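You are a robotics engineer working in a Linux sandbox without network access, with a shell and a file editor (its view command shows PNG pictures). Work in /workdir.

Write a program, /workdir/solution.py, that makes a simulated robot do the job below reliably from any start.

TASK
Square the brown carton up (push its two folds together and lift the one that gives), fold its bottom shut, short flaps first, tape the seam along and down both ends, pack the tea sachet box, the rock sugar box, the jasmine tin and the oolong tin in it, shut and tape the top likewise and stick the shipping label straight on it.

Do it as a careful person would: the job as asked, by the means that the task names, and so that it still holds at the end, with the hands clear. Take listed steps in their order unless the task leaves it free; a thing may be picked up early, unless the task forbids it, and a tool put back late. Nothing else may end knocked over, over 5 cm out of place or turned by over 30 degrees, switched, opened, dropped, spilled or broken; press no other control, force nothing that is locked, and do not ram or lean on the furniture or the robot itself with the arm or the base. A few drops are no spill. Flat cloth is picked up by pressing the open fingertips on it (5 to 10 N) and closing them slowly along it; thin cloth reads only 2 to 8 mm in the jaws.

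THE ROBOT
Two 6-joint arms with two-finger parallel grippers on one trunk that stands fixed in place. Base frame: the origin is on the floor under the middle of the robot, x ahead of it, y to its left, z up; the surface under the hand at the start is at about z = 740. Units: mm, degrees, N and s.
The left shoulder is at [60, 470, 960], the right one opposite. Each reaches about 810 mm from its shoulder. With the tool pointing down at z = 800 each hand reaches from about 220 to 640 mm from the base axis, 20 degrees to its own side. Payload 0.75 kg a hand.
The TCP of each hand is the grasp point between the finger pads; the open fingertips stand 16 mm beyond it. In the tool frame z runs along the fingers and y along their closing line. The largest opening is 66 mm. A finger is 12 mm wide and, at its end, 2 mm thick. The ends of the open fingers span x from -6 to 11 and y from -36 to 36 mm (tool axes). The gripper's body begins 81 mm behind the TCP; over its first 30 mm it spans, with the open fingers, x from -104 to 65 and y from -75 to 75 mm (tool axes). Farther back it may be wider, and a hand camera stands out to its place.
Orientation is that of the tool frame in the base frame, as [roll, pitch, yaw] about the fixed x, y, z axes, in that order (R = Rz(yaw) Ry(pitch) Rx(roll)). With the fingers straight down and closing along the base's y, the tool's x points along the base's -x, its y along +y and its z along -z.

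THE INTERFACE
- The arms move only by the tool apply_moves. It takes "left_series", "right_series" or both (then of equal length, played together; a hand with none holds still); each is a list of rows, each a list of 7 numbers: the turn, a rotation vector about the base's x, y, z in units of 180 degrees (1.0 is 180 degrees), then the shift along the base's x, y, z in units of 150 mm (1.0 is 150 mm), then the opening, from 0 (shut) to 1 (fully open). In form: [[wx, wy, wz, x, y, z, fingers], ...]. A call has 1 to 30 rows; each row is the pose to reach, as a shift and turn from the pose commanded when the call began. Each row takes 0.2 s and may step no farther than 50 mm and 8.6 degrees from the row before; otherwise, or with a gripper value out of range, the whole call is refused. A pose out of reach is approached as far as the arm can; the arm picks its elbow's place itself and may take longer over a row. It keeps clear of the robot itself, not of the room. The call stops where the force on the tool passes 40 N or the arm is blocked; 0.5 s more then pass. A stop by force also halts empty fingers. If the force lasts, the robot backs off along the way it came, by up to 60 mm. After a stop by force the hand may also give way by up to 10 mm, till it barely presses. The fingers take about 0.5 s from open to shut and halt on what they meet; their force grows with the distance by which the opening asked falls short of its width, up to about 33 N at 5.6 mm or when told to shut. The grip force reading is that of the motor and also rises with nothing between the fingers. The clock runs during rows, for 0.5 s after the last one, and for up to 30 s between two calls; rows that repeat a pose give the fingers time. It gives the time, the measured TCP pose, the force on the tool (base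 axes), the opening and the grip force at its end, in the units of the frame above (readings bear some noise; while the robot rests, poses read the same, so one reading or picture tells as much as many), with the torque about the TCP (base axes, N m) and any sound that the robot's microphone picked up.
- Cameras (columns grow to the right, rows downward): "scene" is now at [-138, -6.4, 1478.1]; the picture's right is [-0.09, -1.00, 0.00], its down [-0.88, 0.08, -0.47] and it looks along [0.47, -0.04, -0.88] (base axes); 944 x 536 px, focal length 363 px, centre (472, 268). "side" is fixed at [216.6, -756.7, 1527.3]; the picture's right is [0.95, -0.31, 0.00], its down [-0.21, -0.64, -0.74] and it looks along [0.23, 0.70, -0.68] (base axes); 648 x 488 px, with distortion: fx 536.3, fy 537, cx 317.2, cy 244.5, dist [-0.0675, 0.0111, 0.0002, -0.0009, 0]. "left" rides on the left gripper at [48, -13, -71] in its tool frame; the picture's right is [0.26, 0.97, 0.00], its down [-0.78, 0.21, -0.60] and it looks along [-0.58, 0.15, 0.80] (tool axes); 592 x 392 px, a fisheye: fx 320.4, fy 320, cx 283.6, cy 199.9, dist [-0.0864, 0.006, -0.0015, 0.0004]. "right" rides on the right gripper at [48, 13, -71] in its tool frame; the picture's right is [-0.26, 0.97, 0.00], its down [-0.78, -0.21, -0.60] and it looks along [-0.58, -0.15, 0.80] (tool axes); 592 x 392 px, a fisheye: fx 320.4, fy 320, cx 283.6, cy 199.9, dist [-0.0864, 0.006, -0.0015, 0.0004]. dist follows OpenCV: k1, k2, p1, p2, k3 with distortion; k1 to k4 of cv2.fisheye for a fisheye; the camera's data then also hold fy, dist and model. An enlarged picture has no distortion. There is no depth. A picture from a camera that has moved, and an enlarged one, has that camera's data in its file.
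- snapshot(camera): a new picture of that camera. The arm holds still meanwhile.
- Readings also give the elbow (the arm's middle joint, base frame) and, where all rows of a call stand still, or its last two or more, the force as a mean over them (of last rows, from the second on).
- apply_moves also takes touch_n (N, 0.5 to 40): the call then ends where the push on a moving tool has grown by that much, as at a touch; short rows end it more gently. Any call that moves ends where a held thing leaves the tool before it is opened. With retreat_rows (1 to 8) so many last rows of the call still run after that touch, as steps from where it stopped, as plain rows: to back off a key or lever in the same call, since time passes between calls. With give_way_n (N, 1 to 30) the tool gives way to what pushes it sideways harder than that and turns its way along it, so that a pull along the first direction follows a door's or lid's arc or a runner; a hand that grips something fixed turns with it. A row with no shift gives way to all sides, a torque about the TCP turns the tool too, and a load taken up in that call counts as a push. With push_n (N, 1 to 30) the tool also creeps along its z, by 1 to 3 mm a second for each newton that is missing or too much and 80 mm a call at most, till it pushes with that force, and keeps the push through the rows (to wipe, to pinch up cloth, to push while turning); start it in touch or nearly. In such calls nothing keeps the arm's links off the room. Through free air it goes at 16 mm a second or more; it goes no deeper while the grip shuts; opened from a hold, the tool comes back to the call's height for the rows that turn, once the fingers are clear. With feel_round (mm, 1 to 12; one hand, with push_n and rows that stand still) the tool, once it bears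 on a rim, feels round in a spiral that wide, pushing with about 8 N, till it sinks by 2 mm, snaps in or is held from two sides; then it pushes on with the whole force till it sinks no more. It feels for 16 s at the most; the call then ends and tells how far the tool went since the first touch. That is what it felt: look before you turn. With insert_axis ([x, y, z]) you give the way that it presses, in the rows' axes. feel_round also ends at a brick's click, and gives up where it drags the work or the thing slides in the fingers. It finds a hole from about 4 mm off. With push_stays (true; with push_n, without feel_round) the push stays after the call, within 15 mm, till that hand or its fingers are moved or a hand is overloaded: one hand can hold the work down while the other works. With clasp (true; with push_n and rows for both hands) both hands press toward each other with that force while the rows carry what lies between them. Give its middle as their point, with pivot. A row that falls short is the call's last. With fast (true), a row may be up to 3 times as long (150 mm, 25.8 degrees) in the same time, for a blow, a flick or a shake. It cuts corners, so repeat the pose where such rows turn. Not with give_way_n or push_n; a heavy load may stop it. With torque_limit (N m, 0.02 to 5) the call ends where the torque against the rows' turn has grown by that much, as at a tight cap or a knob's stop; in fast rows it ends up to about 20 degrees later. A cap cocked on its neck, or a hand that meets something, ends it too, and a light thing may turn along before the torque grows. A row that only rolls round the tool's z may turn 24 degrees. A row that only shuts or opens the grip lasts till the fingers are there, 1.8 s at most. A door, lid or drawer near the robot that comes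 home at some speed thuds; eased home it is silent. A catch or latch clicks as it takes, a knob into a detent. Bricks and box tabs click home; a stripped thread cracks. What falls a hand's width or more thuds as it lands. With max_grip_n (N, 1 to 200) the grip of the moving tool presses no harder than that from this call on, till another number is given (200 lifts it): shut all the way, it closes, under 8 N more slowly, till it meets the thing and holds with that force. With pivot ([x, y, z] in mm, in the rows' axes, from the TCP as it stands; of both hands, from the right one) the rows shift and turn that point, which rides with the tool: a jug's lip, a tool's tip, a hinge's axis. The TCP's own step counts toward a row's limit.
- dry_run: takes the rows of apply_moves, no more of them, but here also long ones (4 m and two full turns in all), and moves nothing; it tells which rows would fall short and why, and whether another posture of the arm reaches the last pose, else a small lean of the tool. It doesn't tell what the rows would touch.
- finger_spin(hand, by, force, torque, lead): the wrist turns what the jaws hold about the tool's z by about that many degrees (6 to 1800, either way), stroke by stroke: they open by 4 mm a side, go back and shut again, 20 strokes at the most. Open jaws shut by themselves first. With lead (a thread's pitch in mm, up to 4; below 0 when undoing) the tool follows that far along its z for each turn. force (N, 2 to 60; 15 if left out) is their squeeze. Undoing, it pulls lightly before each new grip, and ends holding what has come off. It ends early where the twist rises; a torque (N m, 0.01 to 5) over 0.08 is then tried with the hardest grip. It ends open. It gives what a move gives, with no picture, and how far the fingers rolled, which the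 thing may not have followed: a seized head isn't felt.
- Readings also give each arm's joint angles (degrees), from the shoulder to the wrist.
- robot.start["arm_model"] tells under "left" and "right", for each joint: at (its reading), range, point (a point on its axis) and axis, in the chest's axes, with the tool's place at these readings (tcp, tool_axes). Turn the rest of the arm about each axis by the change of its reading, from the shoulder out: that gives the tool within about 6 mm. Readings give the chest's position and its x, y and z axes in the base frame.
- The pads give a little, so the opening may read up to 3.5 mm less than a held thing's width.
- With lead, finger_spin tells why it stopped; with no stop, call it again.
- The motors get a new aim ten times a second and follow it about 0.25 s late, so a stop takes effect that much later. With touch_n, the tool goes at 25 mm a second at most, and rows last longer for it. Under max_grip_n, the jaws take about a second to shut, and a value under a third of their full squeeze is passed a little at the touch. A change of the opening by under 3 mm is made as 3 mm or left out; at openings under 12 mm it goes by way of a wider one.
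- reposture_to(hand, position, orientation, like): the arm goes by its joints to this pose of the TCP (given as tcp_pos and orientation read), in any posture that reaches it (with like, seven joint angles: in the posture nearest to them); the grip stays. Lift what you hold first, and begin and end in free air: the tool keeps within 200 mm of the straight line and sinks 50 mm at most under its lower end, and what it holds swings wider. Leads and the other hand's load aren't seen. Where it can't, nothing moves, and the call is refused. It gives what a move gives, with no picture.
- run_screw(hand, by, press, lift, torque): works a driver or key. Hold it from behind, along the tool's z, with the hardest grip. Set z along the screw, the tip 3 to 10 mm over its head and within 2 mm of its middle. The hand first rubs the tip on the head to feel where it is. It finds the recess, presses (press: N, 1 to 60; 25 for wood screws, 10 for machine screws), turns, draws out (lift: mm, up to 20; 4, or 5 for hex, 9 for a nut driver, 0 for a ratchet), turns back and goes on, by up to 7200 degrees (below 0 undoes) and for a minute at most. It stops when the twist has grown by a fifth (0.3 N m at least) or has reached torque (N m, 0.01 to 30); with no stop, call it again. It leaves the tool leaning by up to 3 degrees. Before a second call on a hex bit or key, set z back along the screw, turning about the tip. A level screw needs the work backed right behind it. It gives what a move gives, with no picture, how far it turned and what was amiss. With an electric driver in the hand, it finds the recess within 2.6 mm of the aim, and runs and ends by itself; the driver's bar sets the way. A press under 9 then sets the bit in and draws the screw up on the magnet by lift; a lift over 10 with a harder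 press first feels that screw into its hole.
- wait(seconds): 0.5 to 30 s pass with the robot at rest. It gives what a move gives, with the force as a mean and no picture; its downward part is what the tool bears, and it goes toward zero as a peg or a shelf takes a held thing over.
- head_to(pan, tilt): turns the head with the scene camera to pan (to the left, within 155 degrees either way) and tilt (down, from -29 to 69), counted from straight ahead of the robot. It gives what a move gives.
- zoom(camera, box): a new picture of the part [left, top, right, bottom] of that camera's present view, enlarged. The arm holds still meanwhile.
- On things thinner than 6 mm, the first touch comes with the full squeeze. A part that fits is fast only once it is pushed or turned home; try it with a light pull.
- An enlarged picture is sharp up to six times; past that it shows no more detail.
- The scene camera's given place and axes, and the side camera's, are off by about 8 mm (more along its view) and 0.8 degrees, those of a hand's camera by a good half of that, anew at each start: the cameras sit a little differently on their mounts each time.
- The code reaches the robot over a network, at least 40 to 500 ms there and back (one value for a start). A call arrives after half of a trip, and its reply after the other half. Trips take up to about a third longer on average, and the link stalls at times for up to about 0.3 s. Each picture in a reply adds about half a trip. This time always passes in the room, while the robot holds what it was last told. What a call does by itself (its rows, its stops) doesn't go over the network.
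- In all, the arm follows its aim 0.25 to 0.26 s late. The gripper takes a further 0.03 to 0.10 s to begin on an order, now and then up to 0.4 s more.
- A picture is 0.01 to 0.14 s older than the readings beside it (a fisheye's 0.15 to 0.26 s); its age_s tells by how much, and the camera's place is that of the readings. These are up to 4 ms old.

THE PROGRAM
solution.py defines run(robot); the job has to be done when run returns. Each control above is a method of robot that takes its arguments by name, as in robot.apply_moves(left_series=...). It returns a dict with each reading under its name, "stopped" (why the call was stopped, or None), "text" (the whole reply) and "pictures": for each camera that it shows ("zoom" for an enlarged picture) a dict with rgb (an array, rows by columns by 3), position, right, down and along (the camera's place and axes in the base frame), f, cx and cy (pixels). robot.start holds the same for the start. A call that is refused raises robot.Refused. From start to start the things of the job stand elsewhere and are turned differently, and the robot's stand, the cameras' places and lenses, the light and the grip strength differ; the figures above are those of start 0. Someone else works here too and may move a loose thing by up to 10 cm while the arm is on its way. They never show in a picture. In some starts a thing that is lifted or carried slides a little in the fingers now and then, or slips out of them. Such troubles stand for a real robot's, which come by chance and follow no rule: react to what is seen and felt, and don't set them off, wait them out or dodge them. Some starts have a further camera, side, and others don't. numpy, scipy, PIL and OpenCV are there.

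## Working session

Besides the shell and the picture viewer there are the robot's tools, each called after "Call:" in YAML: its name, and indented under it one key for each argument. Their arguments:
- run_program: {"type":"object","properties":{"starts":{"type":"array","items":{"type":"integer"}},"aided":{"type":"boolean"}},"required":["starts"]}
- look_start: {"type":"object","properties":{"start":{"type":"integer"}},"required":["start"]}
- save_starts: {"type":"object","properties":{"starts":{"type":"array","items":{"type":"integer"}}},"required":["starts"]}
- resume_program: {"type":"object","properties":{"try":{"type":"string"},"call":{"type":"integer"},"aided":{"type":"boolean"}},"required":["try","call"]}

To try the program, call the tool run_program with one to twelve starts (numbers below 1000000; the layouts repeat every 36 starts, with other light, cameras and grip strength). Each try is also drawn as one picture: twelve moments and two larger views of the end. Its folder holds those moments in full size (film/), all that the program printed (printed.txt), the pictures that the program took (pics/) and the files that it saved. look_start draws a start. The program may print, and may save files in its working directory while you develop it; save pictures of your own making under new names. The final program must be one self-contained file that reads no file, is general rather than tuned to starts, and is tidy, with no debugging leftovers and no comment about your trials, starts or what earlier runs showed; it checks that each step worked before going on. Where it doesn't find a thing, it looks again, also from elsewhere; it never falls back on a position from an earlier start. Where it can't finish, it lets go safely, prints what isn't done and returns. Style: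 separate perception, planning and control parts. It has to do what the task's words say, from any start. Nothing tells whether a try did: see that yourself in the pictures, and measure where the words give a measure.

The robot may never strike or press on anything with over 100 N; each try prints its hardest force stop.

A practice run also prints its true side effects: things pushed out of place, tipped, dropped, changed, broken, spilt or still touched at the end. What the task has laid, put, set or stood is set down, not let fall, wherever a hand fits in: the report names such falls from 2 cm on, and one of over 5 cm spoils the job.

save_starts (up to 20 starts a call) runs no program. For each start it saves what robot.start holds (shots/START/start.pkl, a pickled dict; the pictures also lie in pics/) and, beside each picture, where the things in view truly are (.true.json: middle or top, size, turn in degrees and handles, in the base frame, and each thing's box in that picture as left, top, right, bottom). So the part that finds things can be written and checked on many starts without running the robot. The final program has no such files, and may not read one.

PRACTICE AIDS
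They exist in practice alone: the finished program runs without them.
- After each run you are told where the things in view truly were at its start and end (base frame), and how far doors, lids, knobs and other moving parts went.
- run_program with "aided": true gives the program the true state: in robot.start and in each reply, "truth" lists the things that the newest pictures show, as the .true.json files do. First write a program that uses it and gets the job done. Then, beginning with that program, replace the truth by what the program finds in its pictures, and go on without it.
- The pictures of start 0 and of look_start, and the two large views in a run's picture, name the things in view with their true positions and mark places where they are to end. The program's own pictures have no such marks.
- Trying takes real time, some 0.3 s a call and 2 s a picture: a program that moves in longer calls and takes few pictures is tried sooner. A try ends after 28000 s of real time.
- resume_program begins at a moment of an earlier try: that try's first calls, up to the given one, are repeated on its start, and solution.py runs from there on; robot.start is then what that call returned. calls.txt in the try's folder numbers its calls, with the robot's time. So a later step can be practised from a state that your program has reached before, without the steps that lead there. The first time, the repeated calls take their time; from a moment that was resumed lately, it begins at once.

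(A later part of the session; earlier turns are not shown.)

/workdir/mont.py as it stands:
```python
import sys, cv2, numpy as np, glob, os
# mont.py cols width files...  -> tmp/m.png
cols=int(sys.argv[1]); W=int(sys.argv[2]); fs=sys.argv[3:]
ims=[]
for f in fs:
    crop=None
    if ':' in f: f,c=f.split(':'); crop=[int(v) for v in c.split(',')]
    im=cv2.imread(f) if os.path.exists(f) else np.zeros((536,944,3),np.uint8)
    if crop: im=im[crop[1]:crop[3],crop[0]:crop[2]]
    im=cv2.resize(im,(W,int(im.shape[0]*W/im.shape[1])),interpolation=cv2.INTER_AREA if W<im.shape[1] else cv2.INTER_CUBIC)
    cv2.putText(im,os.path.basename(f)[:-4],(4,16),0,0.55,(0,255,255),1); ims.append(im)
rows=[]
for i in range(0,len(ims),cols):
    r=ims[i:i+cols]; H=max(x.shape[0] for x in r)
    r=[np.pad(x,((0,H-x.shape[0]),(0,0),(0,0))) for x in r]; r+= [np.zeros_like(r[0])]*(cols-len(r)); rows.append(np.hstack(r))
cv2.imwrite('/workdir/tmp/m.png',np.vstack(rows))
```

```bash
cd /workdir; head -30 tmp/top.txt; cat tmp/mock.txt | cut -c1-170; for s in 0 2 3 4 6 15 21 26 29 30 31 34; do echo "## $s"; grep -E "^==|TROUBLE|GAVE|Error" runs/098_start$s/log.txt | cut -c1-150 | awk '{ if ($1=="==") printf "%s:%s ", $2, $(NF-2); else print "\n" $0 }'; echo; done
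```

```text
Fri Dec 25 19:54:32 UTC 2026
top - 19:54:33 up 11:38,  0 users,  load average: 12.56, 5.95, 2.81
Tasks: 131 total, 11 running, 120 sleep, 0 d-sleep, 0 stopped, 0 zombie
%Cpu(s): 96.8 us,  3.2 sy,  0.0 ni,  0.0 id,  0.0 wa,  0.0 hi,  0.0 si,  0.0 st 
MiB Mem :   3984.7 total,   1245.8 free,   2508.0 used,    457.7 buff/cache     
MiB Swap:      0.0 total,      0.0 free,      0.0 used.   1476.7 avail Mem 

  PID USER      PR  NI    VIRT    RES    SHR S  %CPU  %MEM     TIME+ COMMAND
13687 agent     20   0  660584 286736  62092 R  30.2   7.0   0:28.12 python3.13
13705 agent     20   0  661240 287580  62072 R  25.9   7.0   0:28.56 python3.13
13713 agent     20   0  659304 285344  62156 R  25.9   7.0   0:25.46 python3.13
13721 agent     20   0  658352 284564  62156 R  21.6   7.0   0:24.86 python3.13
13729 agent     20   0  540936 164884  59900 R  21.6   4.0   0:22.63 python3.13
13648 agent     20   0  424236 107956  52012 R  17.3   2.6   3:53.20 python3.13
13752 agent     20   0  541928 166732  60104 R  17.3   4.1   0:18.62 python3.13
098_start4
098_start6
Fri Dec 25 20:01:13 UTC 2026
top - 20:01:13 up 11:45,  0 users,  load average: 5.19, 6.52, 4.39
Tasks: 132 total, 6 running, 126 sleep, 0 d-sleep, 0 stopped, 0 zombie
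%Cpu(s): 94.4 us,  5.6 sy,  0.0 ni,  0.0 id,  0.0 wa,  0.0 hi,  0.0 si,  0.0 st 
MiB Mem :   3984.7 total,   1726.7 free,   1895.1 used,    594.9 buff/cache     
MiB Swap:      0.0 total,      0.0 free,      0.0 used.   2089.6 avail Mem 

  PID USER      PR  NI    VIRT    RES    SHR S  %CPU  %MEM     TIME+ COMMAND
13729 agent     20   0  539664 166204  62304 R  71.5   4.1   1:02.11 python3.13
13713 agent     20   0  546776 172960  62156 R  27.8   4.2   0:59.34 python3.13
13752 agent     20   0  535776 162744  62092 R  27.8   4.0   0:51.95 python3.13
13648 agent     20   0  420468 104376  52012 R  11.9   2.6   6:36.01 python3.13
13649 agent     20   0  420468 104156  51784 R  11.9   2.6   6:39.81 python3.13
0 ok calls 617 rows 7171 cpu 54 shut_bottom/arms:-0 splay/arms:-8 shut_top/arms:-1
1 ok calls 602 rows 6928 cpu 48 shut_bottom/arms:-0 splay/arms:-8 shut_top/arms:-1
2 ok calls 639 rows 7397 cpu 110 shut_bottom/arms:-0 splay/arms:-8 shut_top/arms:-1
3 ok calls 566 rows 6496 cpu 85 shut_bottom/arms:-0 turn_over/feeder:-3 splay/arms:-8 shut_top/arms:-1
4 ok calls 593 rows 6867 cpu 79 shut_bottom/arms:-0 splay/arms:-8 shut_top/arms:-1
5 ok calls 580 rows 6715 cpu 77 shut_bottom/arms:-0 splay/arms:-8 shut_top/arms:-1
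6 ok calls 599 rows 6909 cpu 201 shut_bottom/arms:-0 splay/arms:-8 shut_top/arms:-1
7 ok calls 597 rows 6872 cpu 109 shut_bottom/arms:-0 splay/arms:-8 shut_top/arms:-1
8 ok calls 581 rows 6751 cpu 115 shut_bottom/arms:-0 splay/arms:-8 shut_top/arms:-1
9 ok calls 613 rows 7115 cpu 240 shut_bottom/arms:-0 splay/arms:-8 shut_top/arms:-1
10 ok calls 585 rows 6633 cpu 154 shut_bottom/arms:-0 splay/arms:-8 shut_top/arms:-1
11 ok calls 600 rows 6977 cpu 148 shut_bottom/arms:-0 splay/arms:-8 shut_top/arms:-1
12 ok calls 582 rows 6638 cpu 94 shut_bottom/arms:-0 splay/arms:-8 shut_top/arms:-1
13 ok calls 618 rows 7147 cpu 117 shut_bottom/arms:-0 splay/arms:-8 shut_top/arms:-1
14 ok calls 622 rows 7044 cpu 112 shut_bottom/arms:-0 splay/arms:-8 shut_top/arms:-1
15 ok calls 628 rows 7157 cpu 137 shut_bottom/arms:-0 splay/arms:-8 shut_top/arms:-1
16 ok calls 600 rows 6848 cpu 85 shut_bottom/arms:-0 splay/arms:-8 shut_top/arms:-1
17 ok calls 608 rows 7049 cpu 81 shut_bottom/arms:-0 splay/arms:-8 shut_top/arms:-1
18 ok calls 602 rows 6912 cpu 79 shut_bottom/arms:-0 splay/arms:-8 shut_top/arms:-1
19 ok calls 612 rows 7052 cpu 85 shut_bottom/arms:-0 splay/arms:-8 shut_top/arms:-1
20 ok calls 595 rows 6823 cpu 109 shut_bottom/arms:-0 splay/arms:-8 shut_top/arms:-1
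21 ok calls 608 rows 7016 cpu 118 shut_bottom/arms:-0 splay/arms:-8 shut_top/arms:-1
22 ok calls 601 rows 6945 cpu 92 shut_bottom/arms:-0 splay/arms:-8 shut_top/arms:-1 tape/stand:-1
23 ok calls 598 rows 6935 cpu 73 shut_bottom/arms:-0 splay/arms:-8 shut_top/arms:-1
24 ok calls 595 rows 6852 cpu 71 shut_bottom/arms:-0 splay/arms:-8 shut_top/arms:-1
25 ok calls 601 rows 6898 cpu 122 shut_bottom/arms:-0 splay/arms:-8 shut_top/arms:-1
26 ok calls 604 rows 7052 cpu 153 shut_bottom/arms:-0 splay/arms:-8 shut_top/arms:-1
27 ok calls 551 rows 6308 cpu 106 shut_bottom/arms:-0 splay/arms:-8 shut_top/arms:-1
28 ok calls 594 rows 6738 cpu 108 shut_bottom/arms:-0 splay/arms:-8 shut_top/arms:-1
29 ok calls 601 rows 6822 cpu 94 shut_bottom/arms:-0 splay/arms:-8 shut_top/arms:-1
30 ok calls 638 rows 7615 cpu 98 shut_bottom/arms:-0 splay/arms:-8 shut_top/arms:-1
31 ok calls 596 rows 6771 cpu 67 shut_bottom/arms:-0 splay/arms:-8 shut_top/arms:-1
32 ok calls 600 rows 6943 cpu 67 shut_bottom/arms:-0 splay/arms:-8 shut_top/arms:-1
33 ok calls 580 rows 6563 cpu 56 shut_bottom/arms:-0 splay/arms:-8 shut_top/arms:-1
34 ok calls 600 rows 6899 cpu 74 shut_bottom/arms:-0 splay/arms:-8 shut_top/arms:-1
35 ok calls 600 rows 6990 cpu 53 shut_bottom/arms:-0 splay/arms:-8 shut_top/arms:-1
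## 0
0:0 1:0 
  [291] TROUBLE the folds do not give @ persist:2044 square_up:2156 push_folds:2188

  [379] TROUBLE the folds do not give @ persist:2044 square_up:2156 push_folds:2188
2:0 3:0 
  [625] TROUBLE the carton does not come along @ persist:2044 shut_bottom:2332 bring_carton:2247

  [752] TROUBLE the carton does not come along @ persist:2044 shut_bottom:2332 bring_carton:2247

  [879] TROUBLE the carton does not come along @ persist:2044 shut_bottom:2332 bring_carton:2247

GAVE UP fold its bottom shut the carton does not come along

## 2
0:0 1:0 2:0 3:0 
  [471] TROUBLE the carton does not come along @ persist:2044 shut_bottom:2332 bring_carton:2247
4:0 
  [641] TROUBLE the robot refused a call: it found no way there; nothing moved @ persist:2044 tape:2485 begin:1900 travel:1887

  [745] TROUBLE the tape gun is held back @ persist:2044 tape:2482 run_tape:2522 roll:2455

  [755] TROUBLE there is no room for the arms @ persist:2044 tape:2473 approach:1990

GAVE UP tape the bottom there is no room for the arms

## 3
0:0 1:0 
  [212] TROUBLE the folds do not give @ persist:2044 square_up:2156 push_folds:2188

  [281] TROUBLE stopped in row 1 (right hand): the force on the tool passed its limit at 43 N (the readings are from @ persist:2044 square_up:2156 pus

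  [372] TROUBLE the folds do not give @ persist:2044 square_up:2156 push_folds:2188

GAVE UP square the carton up the folds do not give

## 4
0:0 1:0 
  [220] TROUBLE stopped in row 4 (left hand): the force on the tool passed its limit at 40 N (the readings are from  @ persist:2044 square_up:2156 pus

  [270] TROUBLE stopped in row 4 (left hand): the force on the tool passed its limit at 40 N (the readings are from  @ persist:2044 square_up:2156 pus

  [318] TROUBLE stopped in row 4 (left hand): the force on the tool passed its limit at 42 N (the readings are from  @ persist:2044 square_up:2156 pus

GAVE UP square the carton up stopped in row 4 (left hand): the force on the tool passed its limit at 42 N (the readings are from after the stop); the 

## 6
0:0 1:0 2:0 3:0 4:0 5:0 6:0 7:0 8:1868 9:0 
  [811] TROUBLE a hand was held back @ persist:2044 tape:2470 bring_carton:2246 slide_box:2286 check_arrival:2075
10:0 11:0 12:2732 
## 15
0:0 1:0 
  [316] TROUBLE the folds do not give @ persist:2044 square_up:2156 push_folds:2188
2:0 3:0 
  [528] TROUBLE the carton does not come along @ persist:2044 shut_bottom:2332 bring_carton:2247

  [655] TROUBLE the carton does not come along @ persist:2044 shut_bottom:2332 bring_carton:2247

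  [783] TROUBLE the carton does not come along @ persist:2044 shut_bottom:2332 bring_carton:2247

GAVE UP fold its bottom shut the carton does not come along

## 21
0:0 1:0 2:0 3:0 
  [301] TROUBLE there is no room for the arms @ persist:2044 shut_bottom:2332 bring_carton:2246 lead_box:2265 approach:1990

  [309] TROUBLE there is no room for the arms @ persist:2044 shut_bottom:2332 bring_carton:2246 lead_box:2265 approach:1990

  [317] TROUBLE there is no room for the arms @ persist:2044 shut_bottom:2332 bring_carton:2246 lead_box:2265 approach:1990

GAVE UP fold its bottom shut there is no room for the arms

## 26
0:0 1:0 2:0 3:0 
  [266] TROUBLE there is no room for the arms @ persist:2044 shut_bottom:2334 approach:1990
4:0 
  [418] TROUBLE the tape does not stick @ persist:2044 tape:2482 run_tape:2509 start_tape:2536

  [468] TROUBLE the right arm cannot reach [ 452.  -69. 1140.] @ persist:2044 tape:2482 run_tape:2512 roll:2447

  [477] TROUBLE there is no room for the arms @ persist:2044 tape:2473 approach:1990

GAVE UP tape the bottom there is no room for the arms

## 29
0:0 1:0 
  [272] TROUBLE the folds do not give @ persist:2044 square_up:2156 push_folds:2188
2:0 3:0 
  [485] TROUBLE the carton does not come along @ persist:2044 shut_bottom:2332 bring_carton:2247

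  [613] TROUBLE the carton does not come along @ persist:2044 shut_bottom:2332 bring_carton:2247

  [740] TROUBLE the carton does not come along @ persist:2044 shut_bottom:2332 bring_carton:2247

GAVE UP fold its bottom shut the carton does not come along

## 30
0:0 1:0 2:0 3:0 4:0 
  [522] TROUBLE the tape does not run down both ends @ persist:2044 tape:2487 check_tape:2499

  [660] TROUBLE the tape does not run down both ends @ persist:2044 tape:2487 check_tape:2499

  [793] TROUBLE the tape does not run down both ends @ persist:2044 tape:2487 check_tape:2499

GAVE UP tape the bottom the tape does not run down both ends

## 31
0:0 
  [96] TROUBLE stopped in row 5 (left hand): the held thing left the tool; the commanded pose is now the measured o @ persist:2044 clear_table:2140 st
1:0 
  [253] TROUBLE the folds do not give @ persist:2044 square_up:2156 push_folds:2188

  [344] TROUBLE the folds do not give @ persist:2044 square_up:2156 push_folds:2188

  [433] TROUBLE the folds do not give @ persist:2044 square_up:2156 push_folds:2188

GAVE UP square the carton up the folds do not give

## 34
0:0 1:0 2:0 3:0 
  [391] TROUBLE the carton does not come along @ persist:2044 shut_bottom:2332 bring_carton:2247

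  [518] TROUBLE the carton does not come along @ persist:2044 shut_bottom:2332 bring_carton:2247

  [645] TROUBLE the carton does not come along @ persist:2044 shut_bottom:2332 bring_carton:2247

GAVE UP fold its bottom shut the carton does not come along
```

```bash
cd /workdir; for s in 0 2 3 4 6 15 21 26 29 30 31 34; do stat -c '%n %y' runs/098_start$s/ck*.pkl | sort -k3 | sed -n '1p;$p' | awk '{printf "%s %s  ", $1, substr($3,1,5)}'; echo; done; head -20 runs/098_start0/sq.txt
```

```text
runs/098_start0/ck82.pkl 19:55  runs/098_start0/ck505.pkl 20:13  
runs/098_start2/ck81.pkl 19:55  runs/098_start2/ck552.pkl 20:16  
runs/098_start3/ck83.pkl 19:55  runs/098_start3/ck131.pkl 19:57  
runs/098_start4/ck83.pkl 19:54  runs/098_start4/ck180.pkl 19:58  
runs/098_start6/ck83.pkl 19:55  runs/098_start6/ck1038.pkl 20:52  
runs/098_start15/ck82.pkl 19:54  runs/098_start15/ck407.pkl 20:09  
runs/098_start21/ck83.pkl 19:54  runs/098_start21/ck299.pkl 20:04  
runs/098_start26/ck82.pkl 19:54  runs/098_start26/ck346.pkl 20:10  
runs/098_start29/ck82.pkl 19:54  runs/098_start29/ck364.pkl 20:07  
runs/098_start30/ck83.pkl 19:55  runs/098_start30/ck394.pkl 20:11  
runs/098_start31/ck82.pkl 19:55  runs/098_start31/ck171.pkl 19:59  
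runs/098_start34/ck81.pkl 19:55  runs/098_start34/ck269.pkl 20:04  
[238] h7.5 ff0 R17.1 L12.1 gap388.9 FR(0,-2) FL(1,-3) tab 746.6 747.9
[239] h7.5 ff0 R8.5 L-0.1 gap392.1 FR(-1,2) FL(7,19) tab 746.6 747.9
[240] h7.5 ff0 R6.9 L-0.2 gap372.9 FR(-2,1) FL(20,22) tab 746.6 747.9
[241] h7.5 ff10 R8.1 L0.0 gap361.8 FR(-4,1) FL(-0,-1) tab 746.6 747.9
[242] h7.5 ff20 R11.6 L7.2 gap341.7 FR(-1,-0) FL(-1,-2) tab 746.6 747.9
[243] h7.5 ff28 R13.5 L15.1 gap323.5 FR(-2,-2) FL(1,-2) tab 746.6 747.9
[244] h7.5 ff26 R63.9 L16.3 gap308.0 FR(-1,-2) FL(-0,-3) tab 746.6 747.9
[245] h7.5 ff0 R58.6 L17.2 gap333.2 FR(2,0) FL(-0,-2) tab 746.6 747.9
[246] h7.5 ff0 R28.4 L19.2 gap397.6 FR(-0,2) FL(-3,-3) tab 746.6 747.9
[247] h6.5 ff0 R17.3 L12.8 gap392.9 FR(-0,2) FL(3,2) tab 746.6 747.9
[248] h6.5 ff0 R7.6 L0.1 gap392.6 FR(0,1) FL(6,13) tab 746.6 747.9
[249] h6.5 ff0 R6.9 L-0.2 gap377.1 FR(-3,1) FL(20,22) tab 746.6 747.9
[250] h6.5 ff10 R7.5 L-0.1 gap366.6 FR(-1,-0) FL(-3,-2) tab 746.6 747.9
[251] h6.5 ff20 R9.1 L5.7 gap351.0 FR(-1,-2) FL(0,-2) tab 746.6 747.9
[252] h6.5 ff28 R11.9 L14.2 gap332.6 FR(0,-2) FL(1,-2) tab 746.6 747.9
[253] h6.5 ff26 R63.4 L15.4 gap312.5 FR(-0,-3) FL(-0,-2) tab 746.6 747.9
[254] h6.5 ff0 R57.5 L16.3 gap338.3 FR(-0,-0) FL(-1,-2) tab 746.6 747.9
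[255] h6.5 ff0 R28.1 L18.9 gap402.2 FR(1,2) FL(-2,-3) tab 746.6 747.9
[256] h8.5 ff0 R19.9 L12.2 gap395.8 FR(1,2) FL(2,2) tab 746.6 747.9
[257] h8.5 ff0 R8.2 L-0.3 gap400.2 FR(-1,1) FL(4,13) tab 746.6 747.9
```

```bash
cd /workdir && cat > tmp/sq.py <<'E'
import sys,re,glob
run=sys.argv[1]
for f in sorted(glob.glob('runs/%s_*/sq.txt'%run), key=lambda f:int(re.search(r'start(\d+)',f)[1])):
    print('##',f.split('/')[1])
    rows=[re.match(r'\[(\d+)\] h(\S+) ff(\S+) R(\S+) L(\S+) gap(\S+) FR\((\S+),(\S+)\) FL\((\S+),(\S+)\) tab (\S+) (\S+)',l).groups() for l in open(f)]
    rows=[[float(x) for x in r] for r in rows]
    att=[];
    for r in rows:
        if not att or r[1]!=att[-1][0][1] or r[10]!=att[-1][0][10]: att.append([])
        att[-1].append(r)
    for a in att:
        if len(a)<7: print('  short',a[-1]); continue
        print('[%d] h%.1f R'%(a[0][0],a[0][1]),' '.join('%.1f'%r[3] for r in a[1:7]),'L',' '.join('%.0f'%r[4] for r in (a[2],a[5],a[6])),'gap',' '.join('%.0f'%r[5] for r in (a[2],a[3],a[5],a[6])),'F %.0f,%.0f %.0f,%.0f'%tuple(a[5][6:10]),'tab %.1f'%a[0][10], 'OK' if len(a)==7 else '')
E
python3 tmp/sq.py 098
```

```text
## 098_start0
[238] h7.5 R 8.5 6.9 8.1 11.6 13.5 63.9 L -0 15 16 gap 373 362 324 308 F -2,-2 1,-2 tab 746.6 
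[247] h6.5 R 7.6 6.9 7.5 9.1 11.9 63.4 L -0 14 15 gap 377 367 333 312 F 0,-2 1,-2 tab 746.6 
[256] h8.5 R 8.2 7.4 8.1 10.1 13.9 64.4 L -0 15 16 gap 380 369 337 317 F 0,-3 -1,-2 tab 746.6 
[265] h7.0 R 6.8 7.1 8.8 13.1 15.2 64.9 L -0 15 16 gap 380 362 320 315 F -1,-1 -0,-2 tab 746.6 
[274] h5.5 R 6.8 6.1 7.1 8.1 10.6 62.9 L -0 14 15 gap 383 369 339 318 F 1,-2 -0,-3 tab 746.6 
[283] h9.5 R 8.8 8.8 11.1 14.0 17.6 67.3 L -0 13 14 gap 383 365 326 316 F -2,0 1,-2 tab 746.6 
[326] h7.5 R 8.7 7.9 8.5 8.6 13.6 68.1 L -0 13 14 gap 372 362 328 306 F -1,-2 1,-2 tab 747.0 
[335] h6.5 R 7.0 6.0 7.6 10.4 13.7 65.1 L -0 13 14 gap 375 362 328 309 F -0,-2 1,-2 tab 747.0 
[344] h8.5 R 9.4 8.7 13.3 17.1 20.3 68.7 L -0 12 13 gap 374 352 313 307 F -1,0 1,-1 tab 747.0 
[353] h7.0 R 6.6 5.3 7.1 8.6 14.1 66.8 L -0 11 13 gap 377 362 324 307 F -0,-1 0,-3 tab 747.0 
[362] h5.5 R 6.2 5.0 8.3 12.9 16.7 66.8 L -0 9 11 gap 377 362 318 310 F -0,-1 -0,-2 tab 747.0 
[371] h9.5 R 9.5 8.9 9.6 12.1 16.7 71.4 L -0 10 11 gap 380 367 334 312 F -0,-2 -1,-3 tab 747.0 
[445] h7.5 R 10.3 8.6 10.1 12.8 14.9 64.9 L -0 17 18 gap 371 358 323 305 F -1,-2 -0,-1 tab 746.8 
[454] h6.5 R 5.8 5.2 6.0 6.1 6.7 62.6 L -0 2 2 gap 371 362 361 348 F -21,-1 20,-2 tab 746.8 OK
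## 098_start2
[288] h7.5 R 8.8 7.8 11.5 12.6 14.8 64.1 L -0 20 21 gap 368 349 310 302 F -1,-0 -0,-2 tab 741.9 
[297] h6.5 R 5.1 4.0 4.5 5.7 6.5 61.3 L -0 1 1 gap 369 360 359 347 F -23,0 23,-4 tab 741.9 OK
## 098_start3
[159] h7.5 R 10.1 9.8 13.6 18.9 24.0 81.2 L -0 3 4 gap 371 352 307 291 F -0,-2 0,-3 tab 745.3 
[168] h6.5 R 7.7 7.5 8.6 16.9 24.0 76.9 L -0 3 3 gap 375 360 317 296 F -2,-2 -0,-3 tab 745.3 
[177] h8.5 R 8.7 8.0 9.6 16.4 24.1 80.9 L -0 4 5 gap 379 362 318 298 F -0,-2 -2,-2 tab 745.3 
[186] h7.0 R 7.2 7.2 8.5 17.6 25.6 78.9 L -0 2 4 gap 382 367 323 302 F -0,-2 -0,-3 tab 745.3 
[195] h5.5 R 5.3 5.9 7.4 14.3 21.1 77.9 L -0 3 4 gap 386 370 326 304 F -1,-1 0,-1 tab 745.3 
[204] h9.5 R 10.7 9.8 13.0 18.1 26.4 82.9 L -0 2 3 gap 389 369 324 307 F 2,-2 -1,-2 tab 745.3 
[319] h7.5 R 7.7 7.5 8.8 15.2 21.6 78.2 L -0 4 5 gap 372 363 307 291 F -1,-2 1,-2 tab 745.2 
[328] h6.5 R 7.3 7.3 8.5 16.1 23.0 76.0 L -0 5 7 gap 373 359 314 293 F -1,-2 -0,-2 tab 745.2 
[337] h8.5 R 7.7 7.8 10.1 18.2 25.1 78.2 L 0 4 5 gap 376 358 315 293 F -0,-2 1,-2 tab 745.2 
[346] h7.0 R 7.6 7.4 8.8 14.9 21.6 76.3 L 0 3 4 gap 378 361 319 297 F -0,-2 -0,-2 tab 745.2 
[355] h5.5 R 6.9 7.0 8.5 16.7 23.9 76.5 L 0 3 4 gap 380 366 321 299 F -1,-2 -1,-2 tab 745.2 
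[364] h9.5 R 9.9 9.6 11.0 17.5 24.8 81.8 L -0 3 4 gap 383 366 323 302 F 0,-3 -0,-2 tab 745.2 
## 098_start4
[209] h7.5 R 8.2 6.8 7.4 8.9 11.9 65.8 L -0 16 17 gap 371 361 328 307 F -2,-1 1,-2 tab 746.5 
  short [219.0, 6.5, 0.0, 6.5, -0.2, 391.8, -0.0, 2.0, 7.0, 12.0, 746.5, 745.9]
[259] h7.5 R 7.2 7.0 7.7 10.4 13.2 67.0 L 0 15 16 gap 374 362 330 312 F -1,-0 0,-2 tab 746.3 
  short [269.0, 6.5, 0.0, 6.6, 0.1, 396.1, -2.0, 2.0, 10.0, 15.0, 746.3, 745.6]
[307] h7.5 R 8.5 7.9 8.6 13.7 16.5 67.3 L -0 16 17 gap 369 361 316 304 F -1,-1 1,-1 tab 746.3 
  short [317.0, 6.5, 0.0, 7.7, -0.3, 390.6, -0.0, 2.0, 11.0, 19.0, 746.3, 746.1]
## 098_start6
[231] h7.5 R 8.7 6.8 6.1 6.6 7.3 61.7 L -0 1 2 gap 365 363 362 350 F -35,2 32,-3 tab 743.1 OK
## 098_start15
[263] h7.5 R 8.6 7.6 8.0 10.1 13.6 65.3 L -0 18 19 gap 370 363 325 305 F -0,-2 -0,-2 tab 744.4 
[272] h6.5 R 6.9 6.2 6.7 7.1 7.7 63.2 L -0 1 15 gap 373 364 363 310 F -20,-1 19,-3 tab 744.4 
[281] h8.5 R 10.2 9.4 12.1 16.5 19.5 67.2 L -0 14 15 gap 374 354 314 308 F -1,0 1,-1 tab 744.4 
[290] h7.0 R 4.3 4.3 7.4 8.7 13.8 64.3 L -0 12 13 gap 376 363 322 310 F -1,0 0,-2 tab 744.4 
[299] h5.5 R 5.9 5.5 6.1 7.2 7.5 64.8 L -0 3 14 gap 378 366 363 310 F -20,-2 18,-3 tab 744.4 
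[308] h9.5 R 11.1 10.4 14.6 17.3 22.4 70.0 L -0 11 12 gap 377 354 314 308 F -2,0 -0,-3 tab 744.4 
[354] h7.5 R 4.6 4.1 5.2 7.1 7.5 62.2 L -0 1 2 gap 370 363 362 350 F -27,2 24,-3 tab 744.5 OK
## 098_start21
[237] h7.5 R 9.7 8.4 8.8 13.6 16.7 64.8 L 0 17 18 gap 366 362 309 300 F -2,-0 -1,-2 tab 743.7 
[246] h6.5 R 7.0 5.5 5.2 5.6 6.3 62.1 L -0 1 2 gap 367 362 360 348 F -23,0 22,-3 tab 743.7 OK
## 098_start26
[169] h7.5 R 8.0 8.2 7.7 9.2 10.2 66.9 L -0 0 2 gap 364 364 362 348 F -35,2 34,-2 tab 746.9 OK
## 098_start29
[219] h7.5 R 9.2 8.7 9.7 13.0 14.0 64.5 L -0 17 18 gap 369 355 317 301 F -1,-1 0,-2 tab 742.6 
[228] h6.5 R 8.4 6.5 7.7 11.0 14.3 62.6 L -0 18 18 gap 366 350 304 297 F 0,-1 0,-2 tab 742.6 
[237] h8.5 R 8.9 8.4 9.4 12.8 15.9 66.5 L -0 16 18 gap 364 346 307 296 F -1,0 1,-2 tab 742.6 
[246] h7.0 R 5.7 6.3 6.4 8.1 11.1 64.1 L -0 15 16 gap 363 356 319 299 F -0,-2 0,-2 tab 742.6 
[255] h5.5 R 6.9 7.0 8.7 12.5 14.2 64.3 L -0 14 16 gap 360 342 303 292 F -0,-1 0,-2 tab 742.6 
[264] h9.5 R 10.1 9.7 11.0 14.0 16.3 69.3 L -0 15 16 gap 358 340 303 290 F -1,-1 1,-2 tab 742.6 
[311] h7.5 R 6.4 4.9 5.7 5.7 5.8 62.8 L 0 2 3 gap 371 365 365 351 F -23,-2 24,-2 tab 742.3 OK
## 098_start30
[258] h7.5 R 10.9 9.6 11.0 14.2 15.7 64.7 L -0 18 19 gap 368 357 321 306 F 1,-0 0,-2 tab 740.5 
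[267] h6.5 R 7.3 7.0 7.5 8.6 10.2 62.4 L -0 1 1 gap 366 363 362 350 F -30,3 28,-2 tab 740.5 OK
## 098_start31
[200] h7.5 R 9.0 9.7 11.5 14.6 17.4 64.7 L -0 15 16 gap 370 355 312 305 F -2,-1 -1,-2 tab 744.1 
[209] h6.5 R 6.6 6.1 8.4 11.0 12.6 61.3 L -0 13 14 gap 372 357 320 307 F -1,0 -0,-2 tab 744.1 
[218] h8.5 R 7.7 7.5 8.3 10.7 13.2 63.5 L -1 12 13 gap 373 360 324 309 F -1,-2 -0,-2 tab 744.1 
[227] h7.0 R 8.2 7.6 8.6 11.2 13.5 64.8 L -0 13 15 gap 375 361 324 309 F -0,-1 1,-2 tab 744.1 
[236] h5.5 R 5.4 5.8 6.6 8.0 10.4 62.3 L -0 13 14 gap 378 367 331 311 F -1,-0 -0,-3 tab 744.1 
[245] h9.5 R 10.1 9.4 11.1 13.7 17.2 67.7 L -1 11 13 gap 380 363 326 314 F -1,-1 0,-3 tab 744.1 
[291] h7.5 R 8.6 8.1 8.9 12.0 14.7 65.7 L -1 14 15 gap 371 363 318 304 F -0,-0 -1,-3 tab 744.0 
[300] h6.5 R 7.2 7.0 7.4 8.8 10.6 63.2 L -1 14 15 gap 373 360 327 308 F -0,-2 -0,-2 tab 744.0 
[309] h8.5 R 9.6 7.9 9.2 11.6 15.2 65.9 L -0 13 15 gap 374 360 322 308 F 1,-1 0,-3 tab 744.0 
[318] h7.0 R 7.2 6.7 8.2 10.5 13.7 64.9 L -0 13 14 gap 375 363 325 309 F -2,-1 -0,-2 tab 744.0 
[327] h5.5 R 5.1 5.2 7.2 8.7 15.2 63.9 L -1 12 13 gap 376 363 317 309 F -1,-1 1,-3 tab 744.0 
[336] h9.5 R 9.8 9.4 13.0 17.2 20.2 68.6 L -0 11 12 gap 377 357 317 311 F -1,-1 -1,-1 tab 744.0 
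[380] h7.5 R 8.4 8.7 12.1 15.5 19.5 67.5 L -0 14 16 gap 370 353 309 302 F -1,-0 -1,-2 tab 744.4 
[389] h6.5 R 5.7 5.5 7.7 10.7 14.3 65.5 L -0 12 13 gap 372 356 319 306 F -1,-1 -0,-2 tab 744.4 
[398] h8.5 R 8.3 7.7 10.0 14.4 16.9 68.6 L -0 12 14 gap 372 358 315 304 F -1,-2 0,-2 tab 744.4 
[407] h7.0 R 6.3 6.6 8.3 11.9 14.4 66.7 L -0 11 12 gap 375 359 323 308 F -0,-1 0,-2 tab 744.4 
[416] h5.5 R 5.8 5.4 6.8 7.0 9.0 65.6 L -0 3 13 gap 376 363 358 308 F -9,4 7,1 tab 744.4 
[425] h9.5 R 9.9 9.0 10.9 14.3 16.8 71.2 L -0 10 11 gap 378 364 329 312 F -0,-1 -0,-2 tab 744.4 
## 098_start34
[216] h7.5 R 8.8 8.1 8.3 8.6 9.2 64.3 L -0 1 1 gap 370 365 364 350 F -23,-1 22,-3 tab 744.5 OK
```

```bash
cd /workdir && for s in 34 21 15 2; do echo "## $s"; sed -n '/== 1 /,$p' runs/098_start$s/log.txt | grep -v "| l p" | cut -c1-150 | head -22; done; grep -n "" runs/098_start34/moves.txt | sed -n '/stand_up/,$p' | cut -c1-170 | head -42
```

```text
## 34
== 1 clear the goods out of the way done, ck 155, t 0 cpu 13
  [158] see tea sache (335,427,768)TIP 0.73/190 n3 err(3,-1,-7) y-0 t0
  [159] see carton (442,-93,25,1) 0.82/2135 n1 err(-0,1) y-0.6 
  [171] see carton (443,-93,25,1) 0.73/2825 n3 err(-0,1) y-0.7 
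  [192] see carton (378,-9,-0,1) 0.65/1630 n1 err(-1,1) y-0.4 
  [204] see carton (377,-9,-0,1) 0.57/2275 n3 err(-1,0) y-0.4 
  [235] see carton (383,42,-1,89) 0.92/1970 n1 err(-1,-1) y-0.1 LBF:-0 LTF:-0 
== 2 square the carton up done, ck 235, t 0 cpu 16
  [237] see carton (383,42,-1,89) 0.96/2035 n1 err(-1,-1) y-0.1 LBF:-0 LTF:-0 
  [240] see tea sache (335,427,768)TIP 0.73/190 n3 err(3,-1,-7) y-1 t0
  [241] see carton (383,42,-1,89) 0.93/1995 n1 err(-1,-1) y-0.1 LBF:-0 LTF:-0 
  [254] see carton (383,42,-1,89) 0.80/3575 n3 err(-1,-1) y-0.1 BBF:0 BTF:0 BW
  [269] see carton (282,-0,90,1,2,0,-4,-0,917) 0.86/1895 n1 err(1,2) y-0.4 LBF:1 LW:90 RBF:0 RW:90
== 3 stand it bottom up done, ck 269, t 0 cpu 7
  [272] see carton (282,0,90,1,2,0,-4,-0,917) 0.87/1920 n1 err(1,2) y-0.4 LBF:1 LW:90 RBF:0 RW:90
  [279] see carton (282,0,89,1,2,0,-4,0,917) 0.77/2940 n2 err(1,2) y-0.1 BBF:-2 BTF:1 BW:90 FBF:0 LBF:1 LTF:-0 LW:90 RBF:0 RW:90
  [289] see carton (286,-76,109,-2,2,2,-4,7,917) 0.85/2480 n1 err(-0,-1) y-1.2 BBF:-1 FBF:0 RBF:0 RTF:0 RW:98
  [296] see carton (285,-76,110,-2,2,2,-4,6,917) 0.83/3480 n2 err(-1,-1) y-1.6 BBF:-1 BTF:1 BW:82 FBF:0 LBF:-0 LTF:-0 LW:98 RBF:0 RW:98
  [306] see carton (286,-65,109,-1,2,1,-4,6,917) 0.84/2440 n1 err(0,-1) y-0.9 FBF:0 RBF:0 RTF:0 RW:98
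  [313] see carton (285,-65,109,-1,2,1,-4,6,917) 0.80/3390 n2 err(-0,0) y-1.2 BBF:-1 BTF:-0 BW:82 FBF:0 LBF:0 LTF:-0 LW:98 RBF:0 RW:98
  [323] see carton (283,-69,109,-1,2,1,-5,5,917) 0.86/2390 n1 err(-2,1) y-1.4 FBF:0 RBF:0 RTF:0 RW:98
  [330] see carton (283,-69,109,-1,2,1,-5,5,917) 0.76/3170 n2 err(-0,1) y-1.6 BBF:-1 BTF:-0 BW:82 FBF:0 LBF:1 LTF:-0 LW:98 RBF:0 RW:98
## 21
== 1 clear the goods out of the way done, ck 172, t 0 cpu 15
  [176] see carton (500,17,340,1) 0.76/1855 n1 err(-1,-1) y-0.8 
  [187] see carton (500,15,340,1) 0.80/3310 n3 err(-0,0) y-0.6 
  [211] see carton (381,5,359,1) 0.73/1660 n1 err(-3,1) y-0.6 
  [223] see carton (380,6,359,1) 0.63/2465 n3 err(-1,1) y-0.8 
  [265] see carton (390,50,357,91) 0.80/1795 n1 err(-3,6) y0.1 LBF:0 LTF:0 LW
== 2 square the carton up done, ck 265, t 0 cpu 16
  [267] see carton (390,48,356,92) 0.74/2010 n1 err(-2,8) y0.1 LBF:0 LTF:0 LW
  [271] see carton (390,48,356,92) 0.75/2010 n1 err(-2,8) y0.1 LBF:0 LTF:0 LW
  [284] see carton (388,46,357,92) 0.59/3150 n3 err(-1,9) y-0.7 BBF:0 BTF:0 BW
  [299] see carton (234,-6,92,3,4,14,4,-3,917) 0.66/1100 n1 err(4,19) y-0.6 LBF:-1 LW:86 RBF:-0 RW:86
== 3 stand it bottom up done, ck 299, t 0 cpu 10
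  [301] see carton (234,-11,92,-1,8,13,-26,-2,917) 0.62/1250 n1 err(9,19) y-0.6 LBF:-1 LW:86 RBF:-0 RW:86
  [301] TROUBLE there is no room for the arms @ persist:2044 shut_bottom:2332 bring_carton:2246 lead_box:2265 approach:1990
  [309] see carton (234,-12,92,-2,9,14,-26,-2,917) 0.61/1210 n1 err(11,19) y-0.6 LBF:-1 LW:86 RBF:-0 RW:86
  [309] TROUBLE there is no room for the arms @ persist:2044 shut_bottom:2332 bring_carton:2246 lead_box:2265 approach:1990
  [317] see carton (277,-12,92,-3,8,40,-58,-1,917) 0.54/1280 n1 err(13,-24) y-0.6 LBF:-1 LW:86 RBF:-0 RW:86
  [317] TROUBLE there is no room for the arms @ persist:2044 shut_bottom:2332 bring_carton:2246 lead_box:2265 approach:1990
GAVE UP fold its bottom shut there is no room for the arms
## 15
== 1 clear the goods out of the way done, ck 199, t 0 cpu 29
  [204] see carton (485,-51,352,1) 0.86/2050 n1 err(-0,0) y-1.1 
  [216] see carton (485,-52,352,1) 0.77/3305 n3 err(0,1) y-1.0 
  [238] see carton (378,-1,359,1) 0.83/2120 n1 err(-1,1) y-0.5 
  [250] see carton (379,-1,359,1) 0.70/2915 n3 err(-1,0) y-0.4 
  [316] TROUBLE the folds do not give @ persist:2044 square_up:2156 push_folds:2188
  [330] see carton (381,26,361,1) 0.84/2125 n1 err(0,1) y-0.9 
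  [342] see carton (382,26,361,1) 0.74/3080 n3 err(-0,1) y-0.9 
  [373] see carton (388,39,359,91) 0.85/1965 n1 err(-0,6) y-0.1 LBF:0 LTF:0 LW
== 2 square the carton up done, ck 373, t 0 cpu 22
  [375] see carton (388,40,359,91) 0.85/1950 n1 err(-0,5) y-0.2 LBF:0 LTF:0 LW
  [379] see carton (388,40,359,91) 0.86/1985 n1 err(-0,5) y-0.2 LBF:0 LTF:0 LW
  [392] see carton (388,41,359,91) 0.75/3915 n3 err(-1,4) y-0.6 BBF:0 BTF:0 BW
  [407] see carton (281,1,90,2,2,1,-4,-2,917) 0.86/1875 n1 err(4,1) y-0.1 LBF:1 LW:88 RBF:1 RW:88
== 3 stand it bottom up done, ck 407, t 0 cpu 8
  [409] see carton (281,1,90,2,2,1,-4,-2,917) 0.85/1870 n1 err(4,1) y-0.1 LBF:1 LW:88 RBF:1 RW:88
  [416] see carton (281,2,90,2,2,1,-4,-1,917) 0.71/2810 n2 err(3,1) y-0.1 BBF:-1 BTF:2 BW:92 FBF:0 LBF:1 LTF:0 LW:88 RBF:1 RW:88
  [426] see carton (283,-69,111,1,3,3,-4,5,917) 0.82/2395 n1 err(2,-0) y-1.8 FBF:0 RBF:1 RTF:0 RW:97
  [433] see carton (282,-69,111,1,3,3,-4,4,917) 0.76/3435 n2 err(1,0) y-2.2 BBF:-1 BTF:0 BW:83 FBF:0 LBF:1 LTF:-0 LW:97 RBF:1 RW:97
  [443] see carton (280,-59,110,-1,4,4,-6,5,917) 0.80/2265 n1 err(2,0) y-2.1 FBF:0 LBF:1 RBF:1 RTF:0 RW:98
  [450] see carton (280,-59,111,-1,4,4,-6,5,917) 0.72/3170 n2 err(2,1) y-2.9 BBF:-1 BTF:-0 BW:82 FBF:0 LBF:1 LTF:-0 LW:98 RBF:1 RW:98
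  [460] see carton (280,-64,110,-0,4,3,-6,5,917) 0.84/2330 n1 err(2,1) y-1.3 FBF:0 RBF:1 RTF:1 RW:98
## 2
== 1 clear the goods out of the way done, ck 219, t 0 cpu 37
  [224] see tape gun (338,-669,769) 0.80/345 n3 err(-1,-12,0) y11 t0
  [224] see tea sache (483,254,761) 0.60/500 n3 err(2,5,0) y-0 t0
  [226] see carton (276,-60,22,1) 0.78/1405 n1 err(1,3) y-1.0 
  [237] see carton (275,-61,22,1) 0.79/2220 n3 err(2,5) y-1.3 
  [262] see carton (368,-6,0,1) 0.84/1925 n1 err(0,3) y-0.9 
  [274] see carton (367,-5,1,1) 0.62/2570 n3 err(1,2) y-0.9 
  [317] see carton (375,43,-1,89) 0.81/1785 n1 err(-0,4) y0.1 LBF:0 LTF:0 LW
== 2 square the carton up done, ck 317, t 0 cpu 15
  [318] see carton (375,38,-0,91) 0.83/1895 n1 err(0,8) y0.0 LBF:0 LTF:0 LW
  [321] see tape gun (338,-669,769) 0.76/330 n3 err(-1,-12,0) y11 t0
  [321] see tea sache (483,254,761) 0.74/565 n3 err(2,5,0) y-0 t0
  [322] see carton (375,39,-0,91) 0.81/1845 n1 err(0,8) y0.0 LBF:0 LTF:0 LW
  [335] see carton (375,38,0,91) 0.64/3170 n3 err(0,9) y-0.8 BBF:0 BTF:0 BW
  [350] see carton (276,-8,91,-0,2,3,-2,-2,917) 0.84/1990 n1 err(7,-3) y-0.0 LBF:-1 LW:87 RBF:0 RW:87
== 3 stand it bottom up done, ck 350, t 0 cpu 8
  [352] see carton (276,-9,91,-0,2,3,-2,-2,917) 0.81/1955 n1 err(7,-3) y0.0 LBF:-1 LW:87 RBF:0 RW:87
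  [359] see carton (276,-8,91,-0,2,3,-2,-2,917) 0.65/2635 n2 err(7,-3) y-0.0 BBF:-0 BW:93 FBF:0 FTF:1 LBF:-1 LTF:0 LW:87 RBF:0 RW:87
  [369] see carton (343,-17,143,-2,3,2,-2,-6,917) 0.89/2860 n1 err(2,2) y-1.2 FBF:0 LBF:-0 RBF:0
  [376] see carton (344,-17,143,-2,3,2,-2,-5,917) 0.74/3265 n2 err(3,2) y-1.4 BBF:-0 BW:93 FBF:0 FTF:1 LBF:-0 LTF:0 LW:87 RBF:0 RW:87
  [386] see carton (342,-18,141,-1,3,2,-2,-7,917) 0.88/2840 n1 err(2,1) y-0.9 FBF:0 LBF:-0 RBF:0
  [393] see carton (342,-18,142,-1,3,2,-2,-7,917) 0.72/3160 n2 err(3,2) y-1.0 BBF:-0 BW:94 FBF:0 FTF:0 LBF:-0 LTF:0 LW:86 RBF:0 RW:86
103:  [255] stand_up<persist | l p(226,152,834) miss(-1,-0,2) r0 F(-0,-0,2) w50.2 | r p(221,-68,836) miss(1,-0,-0) r0 F(-1,0,2) w49.6
104:  [256] stand_up<persist | l p(292,150,828) miss(1,2,-1) r1 F(-1,2,1) w50.2 | r p(291,-69,827) miss(-1,0,-0) r0 F(-0,-2,1) w49.6
105:  [257] stand_up<persist | l p(295,150,828) miss(-2,1,-1) r1 F(-2,5,5) w2.8 | r p(294,-71,828) miss(-4,2,-0) r1 F(-1,-7,2) w2.6
106:  [259] stand_up<persist | l p(285,112,960) miss(-1,-2,-4) r0 F(-0,2,4) w2.4 | r p(284,-112,960) miss(-0,2,-3) r0 F(0,1,11) w2.4
107:  [260] stand_up<persist | l p(286,111,956) miss(-2,-1,0) r0 F(1,-2,2) w40.4 | r p(285,-113,954) miss(-1,3,3) r1 F(1,1,2) w40.4
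108:  [261] stand_up<persist | l p(285,111,1006) miss(-1,-1,-2) r0 F(-0,0,-2) w40.4 | r p(284,-112,1005) miss(-0,2,-1) r0 F(0,-0,-2) w40.4
109:  [264] travel<park | l p(298,468,1056) miss(1,2,1) r0 F(3,-1,2) w40.4
110:  [267] travel<park | r p(299,-468,1057) miss(-1,-2,1) r0 F(0,0,2) w40.4
111:  [270] travel<park | l p(297,470,1059) miss(1,0,-1) r0 F(-2,-1,-2) w40.4
112:  [271] travel<park | r p(299,-471,1056) miss(-0,1,2) r0 F(-0,0,0) w40.4
113:  [275] travel<begin | l p(284,113,1026) miss(-0,-2,-2) r0 F(-2,2,-2) w40.4
114:  [276] begin<approach | l p(284,109,1023) miss(-1,2,1) r0 F(-3,4,-1) w40.4
115:  [280] pinch<lead_box | l p(282,112,1023) miss(2,-1,1) r0 F(2,-4,2) w40.4
116:  [281] pinch<lead_box | l p(285,111,949) miss(-2,1,0) r0 F(-0,-1,2) w40.4
117:  [282] pinch<lead_box | l p(285,111,948) miss(-2,1,1) r0 F(-0,-1,11) w2.4
118:  [283] lead_box<bring_carton | l p(256,47,949) miss(2,1,-0) r1 F(-1,0,5) w2.4
119:  [284] lead_box<bring_carton | l p(256,47,947) miss(1,1,2) r0 F(1,-1,2) w29.6
120:  [285] lead_box<bring_carton | l p(257,47,1015) miss(1,1,-1) r1 F(-1,1,-2) w29.6
121:  [288] travel<park | l p(302,470,1057) miss(-3,-0,1) r0 F(3,-0,2) w29.6
122:  [292] travel<begin | l p(248,32,1025) miss(1,-1,-1) r0 F(-2,4,-2) w29.6
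123:  [293] begin<approach | l p(247,30,1024) miss(1,1,0) r0 F(-4,5,-2) w39.6
124:  [297] pinch<lead_box | l p(247,31,1024) miss(0,-0,0) r0 F(4,-6,2) w39.6
125:  [298] pinch<lead_box | l p(247,30,949) miss(-0,0,-0) r0 F(-1,-1,1) w39.6
126:  [299] pinch<lead_box | l p(247,31,948) miss(0,0,1) r0 F(-1,0,6) w2.4
127:  [300] lead_box<bring_carton | l p(255,48,952) miss(1,1,-3) r1 F(0,-1,2) w2.6
128:  [301] lead_box<bring_carton | l p(256,49,952) miss(-0,1,-3) r0 F(0,0,1) w29.6
129:  [302] lead_box<bring_carton | l p(257,49,1012) miss(-2,1,2) r1 F(-0,0,-3) w29.6
130:  [305] travel<park | l p(298,470,1060) miss(1,0,-2) r1 F(3,-0,0) w29.6
131:  [309] travel<begin | l p(250,43,1025) miss(-1,-1,-1) r0 F(-2,6,-3) w29.6
132:  [310] begin<approach | l p(247,40,1025) miss(1,2,-1) r1 F(-1,3,-0) w39.6
133:  [314] pinch<lead_box | l p(248,42,1021) miss(-0,-1,3) r1 F(1,-0,2) w39.6
134:  [315] pinch<lead_box | l p(245,42,949) miss(2,-0,-0) r0 F(0,-0,2) w39.6
135:  [316] pinch<lead_box | l p(245,42,948) miss(2,-1,1) r0 F(-0,2,5) w2.4
136:  [317] lead_box<bring_carton | l p(254,48,949) miss(2,1,0) r1 F(-3,3,5) w2.6
137:  [318] lead_box<bring_carton | l p(255,49,946) miss(1,0,3) r1 F(-1,3,-1) w29.6
138:  [319] lead_box<bring_carton | l p(256,49,1016) miss(0,0,-2) r1 F(-1,1,-1) w29.6
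139:  [322] travel<park | l p(298,472,1055) miss(0,-2,3) r1 F(2,-0,2) w29.6
140:  [326] travel<begin | l p(247,38,1025) miss(0,0,-1) r0 F(-2,4,-1) w29.6
141:  [327] begin<approach | l p(246,37,1024) miss(1,1,0) r0 F(3,-5,2) w39.6
142:  [331] pinch<lead_box | l p(246,37,1024) miss(1,0,-0) r0 F(3,-6,2) w39.6
143:  [332] pinch<lead_box | l p(248,38,948) miss(-2,-0,1) r0 F(0,-0,1) w39.6
144:  [333] pinch<lead_box | l p(248,39,948) miss(-2,-1,1) r0 F(-2,2,4) w2.4
```

```bash
cd /workdir && ls runs/098_start34/ runs/098_start21; python3 mont.py 3 480 runs/098_start34/trouble391.png runs/098_start21/trouble301.png runs/098_start2/trouble471.png
```

```text
runs/098_start21:
calls.txt
ck172.pkl
ck265.pkl
ck299.pkl
ck83.pkl
film
film.png
log.txt
moves.txt
pics
printed.txt
solution.py
sq.txt
trouble301.png
trouble309.png
trouble317.png

runs/098_start34/:
calls.txt
ck155.pkl
ck235.pkl
ck269.pkl
ck81.pkl
film
film.png
log.txt
moves.txt
pics
printed.txt
solution.py
sq.txt
trouble391.png
trouble518.png
trouble645.png
```

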